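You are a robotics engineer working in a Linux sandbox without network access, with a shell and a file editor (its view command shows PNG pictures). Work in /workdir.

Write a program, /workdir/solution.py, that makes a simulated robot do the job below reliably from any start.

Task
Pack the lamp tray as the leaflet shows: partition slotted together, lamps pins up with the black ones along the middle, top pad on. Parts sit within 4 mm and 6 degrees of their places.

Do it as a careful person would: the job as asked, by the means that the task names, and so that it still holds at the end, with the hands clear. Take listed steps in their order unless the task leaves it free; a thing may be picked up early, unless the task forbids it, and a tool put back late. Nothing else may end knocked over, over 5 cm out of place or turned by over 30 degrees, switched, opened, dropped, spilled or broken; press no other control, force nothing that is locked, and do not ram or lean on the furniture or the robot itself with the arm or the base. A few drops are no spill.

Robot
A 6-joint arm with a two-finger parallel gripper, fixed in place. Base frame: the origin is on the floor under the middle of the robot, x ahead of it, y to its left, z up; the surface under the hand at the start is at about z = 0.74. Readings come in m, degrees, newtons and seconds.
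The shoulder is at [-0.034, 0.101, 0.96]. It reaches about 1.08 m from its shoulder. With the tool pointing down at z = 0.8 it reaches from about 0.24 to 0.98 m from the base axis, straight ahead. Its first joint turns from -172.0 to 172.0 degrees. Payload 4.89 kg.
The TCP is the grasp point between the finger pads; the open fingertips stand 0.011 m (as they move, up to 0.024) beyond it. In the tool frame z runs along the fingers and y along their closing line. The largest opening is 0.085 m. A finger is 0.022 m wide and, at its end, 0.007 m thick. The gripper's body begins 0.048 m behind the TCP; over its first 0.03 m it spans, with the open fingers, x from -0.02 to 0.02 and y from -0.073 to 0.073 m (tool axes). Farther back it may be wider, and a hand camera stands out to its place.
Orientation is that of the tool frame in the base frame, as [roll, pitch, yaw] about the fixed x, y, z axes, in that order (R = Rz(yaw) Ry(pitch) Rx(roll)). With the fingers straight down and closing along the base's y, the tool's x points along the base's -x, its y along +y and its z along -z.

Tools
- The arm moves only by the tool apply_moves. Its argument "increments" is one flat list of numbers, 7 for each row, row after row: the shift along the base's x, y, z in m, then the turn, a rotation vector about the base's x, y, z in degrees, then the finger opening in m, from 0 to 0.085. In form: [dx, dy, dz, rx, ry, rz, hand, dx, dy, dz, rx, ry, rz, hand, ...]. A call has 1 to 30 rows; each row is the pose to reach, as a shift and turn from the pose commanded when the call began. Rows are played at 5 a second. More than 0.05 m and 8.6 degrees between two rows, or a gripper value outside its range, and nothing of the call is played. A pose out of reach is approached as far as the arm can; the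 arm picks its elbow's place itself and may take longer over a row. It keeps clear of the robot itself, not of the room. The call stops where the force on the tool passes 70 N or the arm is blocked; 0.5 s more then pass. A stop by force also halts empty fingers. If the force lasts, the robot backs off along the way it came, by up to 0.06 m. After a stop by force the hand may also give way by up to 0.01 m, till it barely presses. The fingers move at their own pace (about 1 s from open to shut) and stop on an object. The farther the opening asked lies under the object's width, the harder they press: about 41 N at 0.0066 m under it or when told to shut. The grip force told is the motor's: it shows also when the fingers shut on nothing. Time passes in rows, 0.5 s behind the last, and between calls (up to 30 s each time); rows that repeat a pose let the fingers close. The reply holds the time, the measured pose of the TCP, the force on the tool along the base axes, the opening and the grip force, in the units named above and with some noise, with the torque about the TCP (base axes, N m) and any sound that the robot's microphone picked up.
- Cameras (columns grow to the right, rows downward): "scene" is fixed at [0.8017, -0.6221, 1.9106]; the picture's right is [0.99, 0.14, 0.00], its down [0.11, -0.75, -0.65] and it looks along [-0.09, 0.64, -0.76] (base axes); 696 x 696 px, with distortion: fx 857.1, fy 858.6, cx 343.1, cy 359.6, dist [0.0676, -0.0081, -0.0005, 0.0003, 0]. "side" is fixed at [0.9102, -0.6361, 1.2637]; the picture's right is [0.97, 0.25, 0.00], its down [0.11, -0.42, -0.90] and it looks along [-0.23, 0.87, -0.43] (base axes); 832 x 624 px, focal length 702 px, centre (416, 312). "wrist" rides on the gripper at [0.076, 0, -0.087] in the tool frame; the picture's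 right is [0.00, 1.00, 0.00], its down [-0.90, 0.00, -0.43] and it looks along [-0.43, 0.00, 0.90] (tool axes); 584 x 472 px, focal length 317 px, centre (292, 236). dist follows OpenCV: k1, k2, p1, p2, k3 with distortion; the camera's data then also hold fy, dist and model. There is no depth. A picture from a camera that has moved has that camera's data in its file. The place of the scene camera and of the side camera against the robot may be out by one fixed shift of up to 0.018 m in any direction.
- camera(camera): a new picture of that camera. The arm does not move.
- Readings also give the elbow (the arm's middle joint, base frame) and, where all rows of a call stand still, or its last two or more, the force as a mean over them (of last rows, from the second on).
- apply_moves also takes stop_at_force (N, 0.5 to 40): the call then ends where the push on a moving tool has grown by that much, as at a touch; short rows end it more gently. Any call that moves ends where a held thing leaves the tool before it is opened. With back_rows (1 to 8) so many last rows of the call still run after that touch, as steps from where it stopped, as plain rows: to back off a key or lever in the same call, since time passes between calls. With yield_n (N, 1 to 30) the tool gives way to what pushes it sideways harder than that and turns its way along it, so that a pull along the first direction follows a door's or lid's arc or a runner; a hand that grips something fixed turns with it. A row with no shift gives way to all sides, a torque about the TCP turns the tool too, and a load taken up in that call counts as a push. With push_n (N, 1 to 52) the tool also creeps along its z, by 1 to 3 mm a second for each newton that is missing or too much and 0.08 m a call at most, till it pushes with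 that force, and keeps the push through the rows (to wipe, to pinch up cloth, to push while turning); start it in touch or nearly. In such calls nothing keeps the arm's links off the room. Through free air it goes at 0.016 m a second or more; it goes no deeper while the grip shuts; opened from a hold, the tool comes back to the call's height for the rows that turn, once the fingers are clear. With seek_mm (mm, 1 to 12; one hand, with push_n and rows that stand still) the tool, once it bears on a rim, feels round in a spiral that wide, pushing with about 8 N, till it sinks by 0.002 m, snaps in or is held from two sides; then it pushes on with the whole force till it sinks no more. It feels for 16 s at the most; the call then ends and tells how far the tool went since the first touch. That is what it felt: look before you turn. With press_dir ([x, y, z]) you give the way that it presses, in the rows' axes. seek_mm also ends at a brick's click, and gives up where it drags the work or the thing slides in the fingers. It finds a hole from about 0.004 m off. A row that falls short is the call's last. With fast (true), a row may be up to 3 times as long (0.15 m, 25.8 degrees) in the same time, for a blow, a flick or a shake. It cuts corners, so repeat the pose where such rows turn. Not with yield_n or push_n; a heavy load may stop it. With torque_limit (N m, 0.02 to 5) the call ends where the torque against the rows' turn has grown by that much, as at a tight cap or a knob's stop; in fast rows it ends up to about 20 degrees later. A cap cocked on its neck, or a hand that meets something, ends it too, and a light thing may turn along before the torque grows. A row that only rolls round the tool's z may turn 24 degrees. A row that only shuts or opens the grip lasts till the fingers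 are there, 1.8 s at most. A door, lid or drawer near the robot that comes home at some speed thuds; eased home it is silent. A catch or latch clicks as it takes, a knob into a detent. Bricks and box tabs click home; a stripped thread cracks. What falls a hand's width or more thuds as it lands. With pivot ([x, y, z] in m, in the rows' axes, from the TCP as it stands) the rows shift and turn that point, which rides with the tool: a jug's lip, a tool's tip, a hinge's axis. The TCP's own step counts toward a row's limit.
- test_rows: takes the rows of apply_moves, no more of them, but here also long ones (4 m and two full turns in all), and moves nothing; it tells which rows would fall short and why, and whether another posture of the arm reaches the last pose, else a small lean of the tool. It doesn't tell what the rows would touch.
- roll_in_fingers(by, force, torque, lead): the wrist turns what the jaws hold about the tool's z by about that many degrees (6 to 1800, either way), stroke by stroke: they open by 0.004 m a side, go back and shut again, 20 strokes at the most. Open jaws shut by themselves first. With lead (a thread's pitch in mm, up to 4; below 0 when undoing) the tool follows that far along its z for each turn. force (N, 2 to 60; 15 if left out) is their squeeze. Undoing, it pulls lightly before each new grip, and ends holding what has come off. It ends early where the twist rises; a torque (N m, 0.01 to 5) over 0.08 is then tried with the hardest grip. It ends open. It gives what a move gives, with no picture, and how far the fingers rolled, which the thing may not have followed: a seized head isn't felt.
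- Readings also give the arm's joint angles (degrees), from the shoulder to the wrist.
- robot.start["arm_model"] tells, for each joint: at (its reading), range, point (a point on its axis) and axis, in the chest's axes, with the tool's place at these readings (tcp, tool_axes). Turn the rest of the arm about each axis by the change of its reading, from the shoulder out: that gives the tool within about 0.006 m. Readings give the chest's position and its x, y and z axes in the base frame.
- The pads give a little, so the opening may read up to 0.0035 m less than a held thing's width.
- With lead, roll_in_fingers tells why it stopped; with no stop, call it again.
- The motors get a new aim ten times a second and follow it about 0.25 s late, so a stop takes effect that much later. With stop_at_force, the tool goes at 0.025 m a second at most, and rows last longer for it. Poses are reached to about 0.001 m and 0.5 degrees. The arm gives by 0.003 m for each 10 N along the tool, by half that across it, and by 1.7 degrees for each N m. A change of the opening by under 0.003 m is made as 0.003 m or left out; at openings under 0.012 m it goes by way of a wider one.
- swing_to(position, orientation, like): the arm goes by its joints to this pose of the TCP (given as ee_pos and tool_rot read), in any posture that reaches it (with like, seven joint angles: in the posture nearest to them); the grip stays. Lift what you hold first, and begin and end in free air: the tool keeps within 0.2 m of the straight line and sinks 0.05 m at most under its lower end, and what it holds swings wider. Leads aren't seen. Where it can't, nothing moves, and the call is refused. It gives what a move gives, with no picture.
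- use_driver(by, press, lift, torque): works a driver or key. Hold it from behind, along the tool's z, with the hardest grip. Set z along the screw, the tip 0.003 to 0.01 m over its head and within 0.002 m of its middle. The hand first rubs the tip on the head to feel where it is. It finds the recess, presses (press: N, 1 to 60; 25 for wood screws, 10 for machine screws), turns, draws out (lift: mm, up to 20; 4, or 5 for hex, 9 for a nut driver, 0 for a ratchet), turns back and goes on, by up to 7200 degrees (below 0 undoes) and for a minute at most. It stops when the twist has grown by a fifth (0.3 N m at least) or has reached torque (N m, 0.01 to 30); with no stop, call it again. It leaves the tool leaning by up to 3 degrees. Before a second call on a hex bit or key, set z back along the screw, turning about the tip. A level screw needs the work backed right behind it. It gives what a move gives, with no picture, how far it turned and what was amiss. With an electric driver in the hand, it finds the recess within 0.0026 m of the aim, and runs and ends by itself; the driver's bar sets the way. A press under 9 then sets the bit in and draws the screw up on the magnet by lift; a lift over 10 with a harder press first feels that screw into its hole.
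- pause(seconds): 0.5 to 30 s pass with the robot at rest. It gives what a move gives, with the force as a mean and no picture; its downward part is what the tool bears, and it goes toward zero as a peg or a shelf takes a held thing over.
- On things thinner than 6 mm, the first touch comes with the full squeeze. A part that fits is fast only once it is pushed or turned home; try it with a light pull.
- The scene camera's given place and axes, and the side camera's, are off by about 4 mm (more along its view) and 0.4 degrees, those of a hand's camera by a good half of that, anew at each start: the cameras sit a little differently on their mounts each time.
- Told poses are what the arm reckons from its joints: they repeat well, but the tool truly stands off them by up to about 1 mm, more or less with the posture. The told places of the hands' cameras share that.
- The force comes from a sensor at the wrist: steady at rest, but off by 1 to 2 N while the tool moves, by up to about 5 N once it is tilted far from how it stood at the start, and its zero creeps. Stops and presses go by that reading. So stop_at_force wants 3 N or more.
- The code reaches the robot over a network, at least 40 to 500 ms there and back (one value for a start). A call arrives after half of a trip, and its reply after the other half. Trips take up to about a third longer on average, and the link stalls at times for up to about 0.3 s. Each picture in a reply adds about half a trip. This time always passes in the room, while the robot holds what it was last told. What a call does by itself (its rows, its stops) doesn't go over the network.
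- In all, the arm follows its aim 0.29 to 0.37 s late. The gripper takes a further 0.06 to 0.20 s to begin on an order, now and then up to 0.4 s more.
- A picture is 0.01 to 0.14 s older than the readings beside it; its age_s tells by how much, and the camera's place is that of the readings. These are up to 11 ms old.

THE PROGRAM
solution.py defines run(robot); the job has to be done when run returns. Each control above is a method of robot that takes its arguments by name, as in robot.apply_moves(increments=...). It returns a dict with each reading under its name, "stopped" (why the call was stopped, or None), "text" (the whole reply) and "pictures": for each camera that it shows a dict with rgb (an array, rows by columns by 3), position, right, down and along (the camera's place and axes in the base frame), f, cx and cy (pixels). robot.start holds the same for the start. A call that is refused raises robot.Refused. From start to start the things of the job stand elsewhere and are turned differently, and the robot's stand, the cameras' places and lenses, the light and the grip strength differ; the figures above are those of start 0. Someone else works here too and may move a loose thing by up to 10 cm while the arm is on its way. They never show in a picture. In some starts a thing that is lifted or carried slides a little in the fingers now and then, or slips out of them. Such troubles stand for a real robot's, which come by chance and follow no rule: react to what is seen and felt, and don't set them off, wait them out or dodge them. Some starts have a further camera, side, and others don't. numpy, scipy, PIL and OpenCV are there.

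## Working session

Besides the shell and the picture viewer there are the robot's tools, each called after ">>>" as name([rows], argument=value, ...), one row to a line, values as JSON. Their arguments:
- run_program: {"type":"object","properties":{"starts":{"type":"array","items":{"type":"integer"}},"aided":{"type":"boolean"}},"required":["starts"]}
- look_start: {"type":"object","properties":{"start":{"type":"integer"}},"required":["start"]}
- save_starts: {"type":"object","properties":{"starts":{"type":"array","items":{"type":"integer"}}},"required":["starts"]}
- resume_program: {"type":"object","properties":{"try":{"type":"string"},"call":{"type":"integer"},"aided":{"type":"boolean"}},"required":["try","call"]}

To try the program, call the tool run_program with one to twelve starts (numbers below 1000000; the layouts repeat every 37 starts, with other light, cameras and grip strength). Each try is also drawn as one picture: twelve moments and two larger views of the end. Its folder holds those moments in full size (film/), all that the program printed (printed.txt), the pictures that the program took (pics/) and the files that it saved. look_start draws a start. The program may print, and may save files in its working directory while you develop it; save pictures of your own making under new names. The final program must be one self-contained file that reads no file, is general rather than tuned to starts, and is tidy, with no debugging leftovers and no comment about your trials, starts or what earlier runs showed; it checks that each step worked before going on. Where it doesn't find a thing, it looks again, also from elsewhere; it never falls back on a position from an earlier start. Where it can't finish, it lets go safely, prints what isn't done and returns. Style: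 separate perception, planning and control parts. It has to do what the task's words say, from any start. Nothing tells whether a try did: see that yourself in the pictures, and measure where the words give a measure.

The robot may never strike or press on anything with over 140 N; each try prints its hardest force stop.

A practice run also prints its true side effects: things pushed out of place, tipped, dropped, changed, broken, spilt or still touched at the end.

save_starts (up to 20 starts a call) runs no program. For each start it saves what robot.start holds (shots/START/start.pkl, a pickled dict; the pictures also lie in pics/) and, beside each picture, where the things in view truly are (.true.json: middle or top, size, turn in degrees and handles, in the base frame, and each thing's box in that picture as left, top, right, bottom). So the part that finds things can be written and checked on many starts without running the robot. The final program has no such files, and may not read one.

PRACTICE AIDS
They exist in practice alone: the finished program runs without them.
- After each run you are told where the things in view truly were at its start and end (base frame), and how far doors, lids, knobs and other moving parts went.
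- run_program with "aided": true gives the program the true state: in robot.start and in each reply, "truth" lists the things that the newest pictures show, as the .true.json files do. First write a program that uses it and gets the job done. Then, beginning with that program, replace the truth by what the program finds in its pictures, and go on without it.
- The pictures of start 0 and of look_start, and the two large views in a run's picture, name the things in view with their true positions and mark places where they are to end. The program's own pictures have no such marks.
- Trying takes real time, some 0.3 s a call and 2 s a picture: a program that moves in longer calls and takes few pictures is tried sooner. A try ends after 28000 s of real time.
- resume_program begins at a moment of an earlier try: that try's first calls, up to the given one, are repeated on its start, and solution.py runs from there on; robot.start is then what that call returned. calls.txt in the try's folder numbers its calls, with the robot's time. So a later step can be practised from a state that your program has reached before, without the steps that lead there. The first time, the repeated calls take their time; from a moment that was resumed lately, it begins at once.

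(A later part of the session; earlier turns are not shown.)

>>> run_program(starts=[900204,900103,900203,900300,900301,900302,900303,900304], aided=true)

```text
start 900204: the program ran to its end; ended at 471 s after 199 calls; force stops 0; side effects: lt lamp8 is still touched; picture: runs/023_start900204/film.png
truly, at the start (base frame, m): lamp tray middle [0.77, 0.23, 0.764], turned 39.0 degrees; long partition strip middle [0.869, -0.024, 0.766], turned -46.0 degrees; long partition strip middle [0.893, 0.0, 0.766], turned -46.0 degrees; short partition strip middle [0.795, -0.094, 0.766], turned -46.0 degrees; short partition strip middle [0.82, -0.071, 0.766], turned -46.0 degrees; short partition strip middle [0.844, -0.047, 0.766], turned -46.0 degrees; white spot lamp middle [0.495, 0.195, 0.769], turned -15.0 degrees; white spot lamp middle [0.329, 0.327, 0.769], turned -143.0 degrees; white spot lamp middle [0.556, 0.297, 0.769], turned -137.0 degrees; white spot lamp middle [0.607, 0.465, 0.769], turned -73.0 degrees; black spot lamp middle [0.485, 0.369, 0.769], turned 117.0 degrees; black spot lamp middle [0.377, 0.393, 0.769], turned 163.0 degrees; black spot lamp middle [0.627, 0.35, 0.769], turned 52.0 degrees; black spot lamp middle [0.693, 0.624, 0.769], turned -113.0 degrees; white spot lamp middle [0.661, 0.052, 0.769], turned -30.0 degrees; white spot lamp middle [0.479, 0.469, 0.769], turned -135.0 degrees
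truly, at the end (base frame, m): lamp tray middle [0.77, 0.23, 0.764], turned 39.0 degrees; long partition strip middle [0.752, 0.252, 0.762], turned 39.0 degrees; long partition strip middle [0.788, 0.208, 0.762], turned 39.0 degrees; short partition strip middle [0.726, 0.194, 0.762], turned -51.0 degrees; short partition strip middle [0.815, 0.265, 0.762], turned -51.0 degrees; short partition strip middle [0.77, 0.23, 0.762], turned -51.0 degrees; white spot lamp middle [0.495, 0.195, 0.769], turned -15.0 degrees; white spot lamp middle [0.329, 0.327, 0.769], turned -143.0 degrees; white spot lamp middle [0.556, 0.297, 0.769], turned -137.0 degrees; white spot lamp middle [0.607, 0.465, 0.769], turned -73.0 degrees; black spot lamp middle [0.485, 0.369, 0.769], turned 117.0 degrees; black spot lamp middle [0.377, 0.393, 0.769], turned 163.0 degrees; black spot lamp middle [0.627, 0.35, 0.769], turned 52.0 degrees; black spot lamp middle [0.693, 0.624, 0.769], turned -113.0 degrees; white spot lamp middle [0.66, 0.051, 0.769], turned -30.0 degrees; white spot lamp middle [0.479, 0.469, 0.769], turned -135.0 degrees
                                                                                                                                                                                                                                                                                                                                                                                                                                                                                                                                                                                                                                                                                                                                                                                                                                                                                                                                                                                                                                                                                                                                                                                                                                                                                                              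                                                                                                                                                                                                                                                                                                                                                                                                                                                                                                                                                                                                                                                                                                                                                                                                                                                                                                                                                                       
SUMMARY packed 5 events ['INJECT long strip', 'SLIPPED long strip 90 246', 'REGRIP long strip', 'INJECT short strip', 'SLIPPED short strip 90 302', 'REGRIP short strip', 'INJECT short strip', 'SLIPPED short strip 213 138', 'REGRIP short strip', 'PUTBACK white lamp']
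cpu 89.080056653 calls 201 pics 52

start 900103: the program ran to its end; ended at 1941 s after 800 calls; force stops 0; side effects: none; picture: runs/023_start900103/film.png
truly, at the start (base frame, m): lamp tray middle [0.793, 0.196, 0.764], turned -47.0 degrees; long partition strip middle [0.938, -0.084, 0.766], turned -52.0 degrees; long partition strip middle [0.964, -0.063, 0.766], turned -52.0 degrees; short partition strip middle [0.857, -0.147, 0.766], turned -52.0 degrees; short partition strip middle [0.884, -0.126, 0.766], turned -52.0 degrees; short partition strip middle [0.911, -0.105, 0.766], turned -52.0 degrees; white spot lamp middle [0.778, -0.03, 0.769], turned -173.0 degrees; white spot lamp middle [0.372, 0.328, 0.769], turned -12.0 degrees; white spot lamp middle [0.552, 0.345, 0.769], turned 157.0 degrees; white spot lamp middle [0.63, 0.31, 0.769], turned 35.0 degrees; black spot lamp middle [0.619, 0.156, 0.769], turned 9.0 degrees; black spot lamp middle [0.445, 0.273, 0.769], turned 17.0 degrees; black spot lamp middle [0.503, 0.18, 0.769], turned -98.0 degrees; black spot lamp middle [0.707, 0.666, 0.769], turned -20.0 degrees; white spot lamp middle [0.668, 0.403, 0.769], turned 76.0 degrees; white spot lamp middle [0.716, 0.553, 0.769], turned 85.0 degrees
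truly, at the end (base frame, m): lamp tray middle [0.793, 0.196, 0.764], turned -47.0 degrees; long partition strip middle [0.772, 0.177, 0.762], turned -47.0 degrees; long partition strip middle [0.814, 0.216, 0.762], turned -47.0 degrees; short partition strip middle [0.832, 0.154, 0.762], turned 43.0 degrees; short partition strip middle [0.754, 0.238, 0.762], turned 43.0 degrees; short partition strip middle [0.793, 0.196, 0.762], turned 43.0 degrees; white spot lamp middle [0.776, 0.298, 0.773], turned 133.0 degrees; white spot lamp middle [0.809, 0.094, 0.773], turned -47.0 degrees; white spot lamp middle [0.693, 0.22, 0.773], turned 133.0 degrees; white spot lamp middle [0.815, 0.255, 0.773], turned -47.0 degrees; black spot lamp middle [0.773, 0.217, 0.773], turned -46.0 degrees; black spot lamp middle [0.735, 0.258, 0.773], turned -47.0 degrees; black spot lamp middle [0.811, 0.174, 0.773], turned -46.0 degrees; black spot lamp middle [0.849, 0.133, 0.773], turned -51.0 degrees; white spot lamp middle [0.893, 0.171, 0.773], turned 134.0 degrees; white spot lamp middle [0.731, 0.178, 0.773], turned 133.0 degrees
                                                                                                                                                                                                                                                                                                                                                                                                                                                                                                                                                                                                                                                                                                                                                                                                                                                                                                                                                                                                                                                                                                                                                                                                                                                                                                            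                                                                                                                                                                                                                                                                                                                                                                                                                                                                                                                                                                                                           
SUMMARY packed 18 events ['SHIFT 1', 'LOSTTRAY', 'PUTBACK long strip', 'STEADY 0.0030', 'REGRIP long strip', 'SLIPPED short strip 95 305', 'REGRIP short strip', 'SCOOP short strip', 'STEADY 0.0030', 'REGRIP short strip', 'SHORT 5', 'SHIFT 4', 'LOSTTRAY', 'PUTBACK short strip', 'REGRIP short strip', 'REGRIP white lamp', 'SLIPPED black lamp 19 166', 'AGAIN black lamp', 'SHIFT 12', 'LOSTTRAY', 'PUTBACK black lamp', 'AGAIN black lamp', 'SLIPPED white lamp 31 190', 'AGAIN white lamp', 'DOUBT black lamp', 'SHIFT 17', 'SHORT 22', 'SHORT 22', 'SHORT 22', 'PUTBACK top pad', 'DOUBT black lamp', 'REGRIP top pad']
cpu 234.89312616299998 calls 800 pics 198

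start 900203: the program ran to its end; ended at 617 s after 230 calls; force stops 0; side effects: lt lamp8 is still touched; picture: runs/023_start900203/film.png
truly, at the start (base frame, m): lamp tray middle [0.785, 0.194, 0.764], turned 137.0 degrees; long partition strip middle [0.859, -0.166, 0.766], turned -48.0 degrees; long partition strip middle [0.884, -0.143, 0.766], turned -48.0 degrees; short partition strip middle [0.784, -0.235, 0.766], turned -48.0 degrees; short partition strip middle [0.809, -0.212, 0.766], turned -48.0 degrees; short partition strip middle [0.834, -0.189, 0.766], turned -48.0 degrees; white spot lamp middle [0.693, -0.062, 0.769], turned 117.0 degrees; white spot lamp middle [0.452, 0.266, 0.769], turned -94.0 degrees; white spot lamp middle [0.379, 0.195, 0.769], turned 76.0 degrees; white spot lamp middle [0.557, 0.325, 0.769], turned -52.0 degrees; black spot lamp middle [0.575, 0.02, 0.769], turned 36.0 degrees; black spot lamp middle [0.47, 0.11, 0.769], turned -180.0 degrees; black spot lamp middle [0.577, 0.211, 0.769], turned -40.0 degrees; black spot lamp middle [0.652, 0.471, 0.769], turned 94.0 degrees; white spot lamp middle [0.645, 0.106, 0.769], turned 133.0 degrees; white spot lamp middle [0.439, 0.402, 0.769], turned 142.0 degrees
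truly, at the end (base frame, m): lamp tray middle [0.784, 0.193, 0.764], turned 137.0 degrees; long partition strip middle [0.764, 0.171, 0.762], turned -43.0 degrees; long partition strip middle [0.803, 0.213, 0.762], turned -43.0 degrees; short partition strip middle [0.826, 0.153, 0.762], turned 47.0 degrees; short partition strip middle [0.742, 0.231, 0.762], turned 47.0 degrees; short partition strip middle [0.784, 0.192, 0.762], turned 47.0 degrees; white spot lamp middle [0.693, -0.062, 0.769], turned 117.0 degrees; white spot lamp middle [0.452, 0.266, 0.769], turned -94.0 degrees; white spot lamp middle [0.379, 0.195, 0.769], turned 76.0 degrees; white spot lamp middle [0.557, 0.325, 0.769], turned -52.0 degrees; black spot lamp middle [0.575, 0.02, 0.769], turned 36.0 degrees; black spot lamp middle [0.47, 0.11, 0.769], turned -180.0 degrees; black spot lamp middle [0.577, 0.211, 0.769], turned -40.0 degrees; black spot lamp middle [0.652, 0.471, 0.769], turned 94.0 degrees; white spot lamp middle [0.645, 0.106, 0.769], turned 133.0 degrees; white spot lamp middle [0.439, 0.402, 0.769], turned 142.0 degrees
                                                                                                                                                                                                                                                                                                                                                                                                                                                                                                                                                                                                                                                                                                                                                                                                                                                                                                                                                                                                                                                                                                                                                                                                                                                                                                               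                                                                                                                                                                                                                                                                                                                                                                                                                                                                                                                                                                                                                                                                                                                                                                                                                                                                                                                                   
SUMMARY packed 5 events ['INJECT long strip', 'SLIPPED long strip 187 207', 'REGRIP long strip', 'INJECT short strip', 'SLIPPED short strip 191 294', 'REGRIP short strip', 'PROP short strip', 'REGRIP short strip', 'SCOOP short strip', 'STEADY 0.0028', 'REGRIP short strip', 'PUTBACK white lamp']
cpu 112.17940467700001 calls 232 pics 58

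start 900300: the program ran to its end; ended at 1886 s after 834 calls; force stops 0; side effects: lt lamp1 on the floor; picture: runs/023_start900300/film.png
truly, at the start (base frame, m): lamp tray middle [0.742, 0.233, 0.764], turned -45.0 degrees; long partition strip middle [0.853, -0.016, 0.766], turned -57.0 degrees; long partition strip middle [0.882, 0.003, 0.766], turned -57.0 degrees; short partition strip middle [0.768, -0.071, 0.766], turned -57.0 degrees; short partition strip middle [0.796, -0.052, 0.766], turned -57.0 degrees; short partition strip middle [0.825, -0.034, 0.766], turned -57.0 degrees; white spot lamp middle [0.802, 0.383, 0.769], turned -172.0 degrees; white spot lamp middle [0.395, 0.408, 0.769], turned 63.0 degrees; white spot lamp middle [0.604, 0.104, 0.769], turned 64.0 degrees; white spot lamp middle [0.561, 0.496, 0.769], turned -57.0 degrees; black spot lamp middle [0.501, 0.21, 0.769], turned 18.0 degrees; black spot lamp middle [0.409, 0.303, 0.769], turned -154.0 degrees; black spot lamp middle [0.588, 0.397, 0.769], turned 49.0 degrees; black spot lamp middle [0.627, 0.565, 0.769], turned 17.0 degrees; white spot lamp middle [0.511, 0.321, 0.769], turned -127.0 degrees; white spot lamp middle [0.481, 0.461, 0.769], turned 123.0 degrees
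truly, at the end (base frame, m): lamp tray middle [0.743, 0.233, 0.764], turned -45.0 degrees; long partition strip middle [0.723, 0.213, 0.762], turned -45.0 degrees; long partition strip middle [0.763, 0.253, 0.762], turned -45.0 degrees; short partition strip middle [0.783, 0.193, 0.762], turned 45.0 degrees; short partition strip middle [0.702, 0.273, 0.762], turned 45.0 degrees; short partition strip middle [0.743, 0.233, 0.762], turned 45.0 degrees; white spot lamp middle [0.722, 0.334, 0.773], turned 136.0 degrees; white spot lamp middle [0.275, -0.004, 0.017], turned -11.0 degrees; white spot lamp middle [0.762, 0.293, 0.773], turned 135.0 degrees; white spot lamp middle [0.683, 0.212, 0.773], turned -48.0 degrees; black spot lamp middle [0.721, 0.253, 0.773], turned -44.0 degrees; black spot lamp middle [0.762, 0.214, 0.773], turned 135.0 degrees; black spot lamp middle [0.682, 0.293, 0.773], turned -46.0 degrees; black spot lamp middle [0.802, 0.172, 0.773], turned -44.0 degrees; white spot lamp middle [0.843, 0.213, 0.773], turned 134.0 degrees; white spot lamp middle [0.642, 0.254, 0.773], turned 134.0 degrees
                                                                                                                                                                                                                                                                                                                                                                                                                                                                                                                                                                                                                                                                                                                                                                                                                                                                                                                                                                                                                                                                                                                                                                                                                                                                                                          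                                                                                                                                                                                                                                                                                                                                                                                                                                                                                                                                                                                                                                                                                                                                                                                                                                                 
SUMMARY packed 16 events ['INJECT white lamp', 'SLIPPED white lamp 125 195', 'AGAIN white lamp', 'INJECT white lamp', 'SLIPPED white lamp 96 326', 'AGAIN white lamp', 'INJECT black lamp', 'SLIPPED black lamp 124 293', 'AGAIN black lamp', 'NOPICK white lamp', 'AGAIN white lamp', 'INJECT white lamp', 'SLIPPED white lamp 295 112', 'AGAIN white lamp', 'SHORT 5', 'SEARCH white lamp']
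cpu 301.93283270800003 calls 834 pics 268

start 900301: the program ran to its end; ended at 2847 s after 1107 calls; force stops 0; side effects: none; picture: runs/023_start900301/film.png
truly, at the start (base frame, m): lamp tray middle [0.816, 0.164, 0.764], turned -43.0 degrees; long partition strip middle [0.975, -0.106, 0.766], turned -43.0 degrees; long partition strip middle [0.998, -0.081, 0.766], turned -43.0 degrees; short partition strip middle [0.906, -0.181, 0.766], turned -43.0 degrees; short partition strip middle [0.929, -0.156, 0.766], turned -43.0 degrees; short partition strip middle [0.952, -0.131, 0.766], turned -43.0 degrees; white spot lamp middle [0.551, 0.411, 0.769], turned -86.0 degrees; white spot lamp middle [0.459, 0.325, 0.769], turned -101.0 degrees; white spot lamp middle [0.638, 0.24, 0.769], turned -144.0 degrees; white spot lamp middle [0.774, 0.379, 0.769], turned -51.0 degrees; black spot lamp middle [0.545, 0.173, 0.769], turned -10.0 degrees; black spot lamp middle [0.828, 0.526, 0.769], turned 50.0 degrees; black spot lamp middle [0.641, 0.08, 0.769], turned -14.0 degrees; black spot lamp middle [0.765, 0.467, 0.769], turned 133.0 degrees; white spot lamp middle [0.496, 0.245, 0.769], turned 139.0 degrees; white spot lamp middle [0.648, 0.495, 0.769], turned 61.0 degrees
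truly, at the end (base frame, m): lamp tray middle [0.816, 0.163, 0.764], turned -43.0 degrees; long partition strip middle [0.797, 0.143, 0.762], turned -43.0 degrees; long partition strip middle [0.836, 0.184, 0.762], turned -43.0 degrees; short partition strip middle [0.859, 0.124, 0.762], turned 47.0 degrees; short partition strip middle [0.774, 0.202, 0.768], turned 47.0 degrees; short partition strip middle [0.817, 0.163, 0.762], turned 47.0 degrees; white spot lamp middle [0.75, 0.143, 0.773], turned -34.0 degrees; white spot lamp middle [0.8, 0.1, 0.773], turned 136.0 degrees; white spot lamp middle [0.833, 0.224, 0.773], turned 138.0 degrees; white spot lamp middle [0.918, 0.146, 0.773], turned -43.0 degrees; black spot lamp middle [0.798, 0.183, 0.773], turned -41.0 degrees; black spot lamp middle [0.879, 0.105, 0.773], turned 135.0 degrees; black spot lamp middle [0.752, 0.221, 0.773], turned -43.0 degrees; black spot lamp middle [0.837, 0.143, 0.773], turned 136.0 degrees; white spot lamp middle [0.713, 0.18, 0.773], turned 137.0 degrees; white spot lamp middle [0.781, 0.141, 0.785], turned 76.0 degrees
                                                                                                                                                                                                                                                                                                                                                                                                                                                                                                                                                                                                                                                                                                                                                                                                                                                                                                                                                                                                                                                                                                                                                                                                                                                                                                                  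                                                                                                                                                                                                                                                                                                                                                                                                                                                                                                                                                                                  
SUMMARY packed 16 events ['INJECT white lamp', 'SLIPPED white lamp 99 142', 'AGAIN white lamp', 'INJECT black lamp', 'SLIPPED black lamp 122 132', 'AGAIN black lamp', 'INJECT black lamp', 'SLIPPED black lamp 239 222', 'AGAIN black lamp', 'INJECT white lamp', 'SLIPPED white lamp 318 146', 'DRAG white lamp', 'DRAG white lamp', 'DRAG white lamp', 'DRAG white lamp', 'AGAIN white lamp', 'SEARCH white lamp', 'DRAG white lamp', 'DRAG white lamp', 'DRAG white lamp', 'DRAG white lamp', 'DRAG white lamp', 'DRAG white lamp', 'DRAG white lamp', 'DRAG white lamp', 'DRAG white lamp', 'DRAG white lamp', 'DRAG white lamp', 'DRAG white lamp']
cpu 620.19583057 calls 1107 pics 365

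start 900302: the program ran to its end; ended at 1111 s after 550 calls; force stops 0; side effects: none; picture: runs/023_start900302/film.png
truly, at the start (base frame, m): lamp tray middle [0.792, 0.098, 0.764], turned -46.0 degrees; long partition strip middle [0.972, -0.133, 0.766], turned -51.0 degrees; long partition strip middle [0.998, -0.112, 0.766], turned -51.0 degrees; short partition strip middle [0.892, -0.197, 0.766], turned -51.0 degrees; short partition strip middle [0.919, -0.176, 0.766], turned -51.0 degrees; short partition strip middle [0.945, -0.154, 0.766], turned -51.0 degrees; white spot lamp middle [0.614, 0.214, 0.769], turned -73.0 degrees; white spot lamp middle [0.502, 0.252, 0.769], turned -46.0 degrees; white spot lamp middle [0.711, -0.032, 0.769], turned -79.0 degrees; white spot lamp middle [0.876, 0.265, 0.769], turned -40.0 degrees; black spot lamp middle [0.527, 0.161, 0.769], turned -150.0 degrees; black spot lamp middle [0.403, 0.308, 0.769], turned -15.0 degrees; black spot lamp middle [0.708, 0.387, 0.769], turned 130.0 degrees; black spot lamp middle [0.629, 0.466, 0.769], turned 157.0 degrees; white spot lamp middle [0.599, 0.343, 0.769], turned 142.0 degrees; white spot lamp middle [0.515, 0.374, 0.769], turned -36.0 degrees
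truly, at the end (base frame, m): lamp tray middle [0.791, 0.097, 0.764], turned -45.0 degrees; long partition strip middle [0.771, 0.077, 0.762], turned -45.0 degrees; long partition strip middle [0.812, 0.117, 0.762], turned -45.0 degrees; short partition strip middle [0.832, 0.057, 0.762], turned 45.0 degrees; short partition strip middle [0.751, 0.138, 0.762], turned 45.0 degrees; short partition strip middle [0.792, 0.097, 0.762], turned 45.0 degrees; white spot lamp middle [0.852, 0.117, 0.773], turned -46.0 degrees; white spot lamp middle [0.731, 0.077, 0.773], turned -46.0 degrees; white spot lamp middle [0.771, 0.197, 0.773], turned -44.0 degrees; white spot lamp middle [0.812, 0.158, 0.773], turned -45.0 degrees; black spot lamp middle [0.731, 0.158, 0.773], turned 135.0 degrees; black spot lamp middle [0.852, 0.037, 0.773], turned -46.0 degrees; black spot lamp middle [0.771, 0.117, 0.773], turned 135.0 degrees; black spot lamp middle [0.812, 0.076, 0.773], turned 134.0 degrees; white spot lamp middle [0.691, 0.118, 0.773], turned 133.0 degrees; white spot lamp middle [0.77, 0.037, 0.773], turned -45.0 degrees
                                                                                                                                                                                                                                                                                                                                                                                                                                                                                                                                                                                                                                                                                                                                                                                                                                                                                                                                                                                                                                                                                                                                                                                                                                                                                                            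                                                                                                                                                                                                                                                                                                                                                                                                                                                                                                                                                                                                                                                                                                                                                                                                                                                                             
SUMMARY packed 18 events ['INJECT white lamp', 'SLIPPED white lamp 91 261', 'AGAIN white lamp', 'INJECT black lamp', 'SLIPPED black lamp 157 173', 'AGAIN black lamp', 'INJECT white lamp', 'SLIPPED white lamp 145 158', 'AGAIN white lamp', 'INJECT white lamp', 'SLIPPED white lamp 104 532', 'AGAIN white lamp', 'DOUBT white lamp', 'SHORT 4', 'REGRIP top pad']
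cpu 77.094406698 calls 550 pics 129

start 900303: the program ran to its end; ended at 1210 s after 564 calls; force stops 0; side effects: none; picture: runs/023_start900303/film.png
truly, at the start (base frame, m): lamp tray middle [0.742, 0.092, 0.764], turned -45.0 degrees; long partition strip middle [0.845, -0.167, 0.766], turned -49.0 degrees; long partition strip middle [0.87, -0.145, 0.766], turned -49.0 degrees; short partition strip middle [0.767, -0.233, 0.766], turned -49.0 degrees; short partition strip middle [0.793, -0.211, 0.766], turned -49.0 degrees; short partition strip middle [0.819, -0.189, 0.766], turned -49.0 degrees; white spot lamp middle [0.697, -0.106, 0.769], turned 152.0 degrees; white spot lamp middle [0.57, 0.041, 0.769], turned 110.0 degrees; white spot lamp middle [0.54, 0.167, 0.769], turned -125.0 degrees; white spot lamp middle [0.487, 0.082, 0.769], turned -84.0 degrees; black spot lamp middle [0.415, 0.202, 0.769], turned -44.0 degrees; black spot lamp middle [0.348, 0.245, 0.769], turned 138.0 degrees; black spot lamp middle [0.889, 0.176, 0.769], turned -53.0 degrees; black spot lamp middle [0.608, 0.224, 0.769], turned -141.0 degrees; white spot lamp middle [0.621, -0.046, 0.769], turned -89.0 degrees; white spot lamp middle [0.652, 0.429, 0.769], turned 54.0 degrees
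truly, at the end (base frame, m): lamp tray middle [0.742, 0.091, 0.764], turned -45.0 degrees; long partition strip middle [0.722, 0.07, 0.762], turned -45.0 degrees; long partition strip middle [0.762, 0.111, 0.762], turned -45.0 degrees; short partition strip middle [0.782, 0.051, 0.762], turned 46.0 degrees; short partition strip middle [0.701, 0.131, 0.762], turned 45.0 degrees; short partition strip middle [0.742, 0.091, 0.762], turned 46.0 degrees; white spot lamp middle [0.801, 0.112, 0.773], turned 135.0 degrees; white spot lamp middle [0.762, 0.152, 0.773], turned 134.0 degrees; white spot lamp middle [0.843, 0.071, 0.773], turned 135.0 degrees; white spot lamp middle [0.681, 0.071, 0.773], turned -46.0 degrees; black spot lamp middle [0.762, 0.07, 0.773], turned -45.0 degrees; black spot lamp middle [0.802, 0.03, 0.773], turned 136.0 degrees; black spot lamp middle [0.68, 0.151, 0.773], turned -45.0 degrees; black spot lamp middle [0.72, 0.112, 0.773], turned 135.0 degrees; white spot lamp middle [0.721, 0.192, 0.773], turned -46.0 degrees; white spot lamp middle [0.762, -0.009, 0.773], turned -44.0 degrees
                                                                                                                                                                                                                                                                                                                                                                                                                                                                                                                                                                                                                                                                                                                                                                                                                                                                                                                                                                                                                                                                                                                                                                                                                                                                                                               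                                                                                                                                                                                                                                                                                                                                                                                                                                                                                                                                                                                                                                                                                                                                                                                                                         
SUMMARY packed 18 events ['INJECT white lamp', 'SLIPPED white lamp 150 164', 'RESCUE white lamp 53 764', 'AGAIN white lamp', 'INJECT white lamp', 'SLIPPED white lamp 95 299', 'AGAIN white lamp', 'INJECT black lamp', 'SLIPPED black lamp 125 297', 'AGAIN black lamp', 'INJECT white lamp', 'SLIPPED white lamp 163 107', 'AGAIN white lamp', 'INJECT white lamp', 'SLIPPED white lamp 100 417', 'AGAIN white lamp']
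cpu 107.1883124 calls 564 pics 136

start 900304: the program ran to its end; ended at 1555 s after 694 calls; force stops 0; side effects: none; picture: runs/023_start900304/film.png
truly, at the start (base frame, m): lamp tray middle [0.662, 0.238, 0.764], turned -48.0 degrees; long partition strip middle [0.809, -0.015, 0.766], turned -46.0 degrees; long partition strip middle [0.834, 0.009, 0.766], turned -46.0 degrees; short partition strip middle [0.736, -0.085, 0.766], turned -46.0 degrees; short partition strip middle [0.76, -0.062, 0.766], turned -46.0 degrees; short partition strip middle [0.785, -0.038, 0.766], turned -46.0 degrees; white spot lamp middle [0.622, 0.036, 0.769], turned 99.0 degrees; white spot lamp middle [0.294, 0.37, 0.769], turned -75.0 degrees; white spot lamp middle [0.485, 0.208, 0.769], turned 85.0 degrees; white spot lamp middle [0.636, 0.461, 0.769], turned 46.0 degrees; black spot lamp middle [0.506, 0.112, 0.769], turned -130.0 degrees; black spot lamp middle [0.363, 0.425, 0.769], turned 10.0 degrees; black spot lamp middle [0.703, 0.402, 0.769], turned -132.0 degrees; black spot lamp middle [0.574, 0.673, 0.769], turned -165.0 degrees; white spot lamp middle [0.45, 0.331, 0.769], turned 136.0 degrees; white spot lamp middle [0.462, 0.476, 0.769], turned -171.0 degrees
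truly, at the end (base frame, m): lamp tray middle [0.662, 0.239, 0.764], turned -48.0 degrees; long partition strip middle [0.642, 0.219, 0.762], turned -48.0 degrees; long partition strip middle [0.683, 0.258, 0.762], turned -48.0 degrees; short partition strip middle [0.7, 0.196, 0.762], turned 43.0 degrees; short partition strip middle [0.624, 0.281, 0.762], turned 43.0 degrees; short partition strip middle [0.662, 0.239, 0.762], turned 43.0 degrees; white spot lamp middle [0.647, 0.341, 0.773], turned 132.0 degrees; white spot lamp middle [0.638, 0.179, 0.773], turned -47.0 degrees; white spot lamp middle [0.761, 0.213, 0.773], turned -48.0 degrees; white spot lamp middle [0.723, 0.256, 0.773], turned -48.0 degrees; black spot lamp middle [0.644, 0.261, 0.773], turned -49.0 degrees; black spot lamp middle [0.68, 0.218, 0.773], turned -48.0 degrees; black spot lamp middle [0.605, 0.304, 0.773], turned 132.0 degrees; black spot lamp middle [0.718, 0.175, 0.773], turned -46.0 degrees; white spot lamp middle [0.563, 0.265, 0.773], turned 132.0 degrees; white spot lamp middle [0.676, 0.137, 0.773], turned 133.0 degrees
                                                                                                                                                                                                                                                                                                                                                                                                                                                                                                                                                                                                                                                                                                                                                                                                                                                                                                                                                                                                                                                                                                                                                                                                                                                                                                              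                                                                                                                                                                                                                                                                                                                                                                                                                                                                                                                                                                                                                                                                          
SUMMARY packed 18 events ['INJECT white lamp', 'SLIPPED white lamp 136 148', 'RESCUE white lamp 0 781', 'AGAIN white lamp', 'INJECT black lamp', 'SLIPPED black lamp 94 143', 'AGAIN black lamp', 'INJECT black lamp', 'SLIPPED black lamp 376 178', 'RESCUE black lamp 111 765', 'AGAIN black lamp', 'SHORT 4', 'INJECT white lamp', 'SLIPPED white lamp 253 141', 'DRAG white lamp', 'DRAG white lamp', 'DRAG white lamp', 'RESCUE white lamp 100 800', 'AGAIN white lamp', 'DOUBT white lamp', 'INJECT top pad', 'SLIPPED top pad 155 179', 'REGRIP top pad']
cpu 197.00029321699998 calls 694 pics 169
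```

```bash
cd /workdir && ls && wc -l src/*.py dev/footer.py && ls runs | tail -30
```

```text
dev
pics
runs
shots
solution.py
src
start0
v
   415 src/a_parts.py
   622 src/b_perception.py
   472 src/c_planning.py
   129 src/d_control.py
   683 src/e_job.py
   104 dev/footer.py
  2425 total
018_start67
018_start68
019_start900060
019_start900061
019_start900062
019_start900063
019_start900064
019_start900065
020_start900063
021_start900100
021_start900101
021_start900102
021_start900103
021_start900200
021_start900201
021_start900202
021_start900203
021_start900204
021_start900205
021_start900206
021_start900207
022_start900204
023_start900103
023_start900203
023_start900204
023_start900300
023_start900301
023_start900302
023_start900303
023_start900304
```

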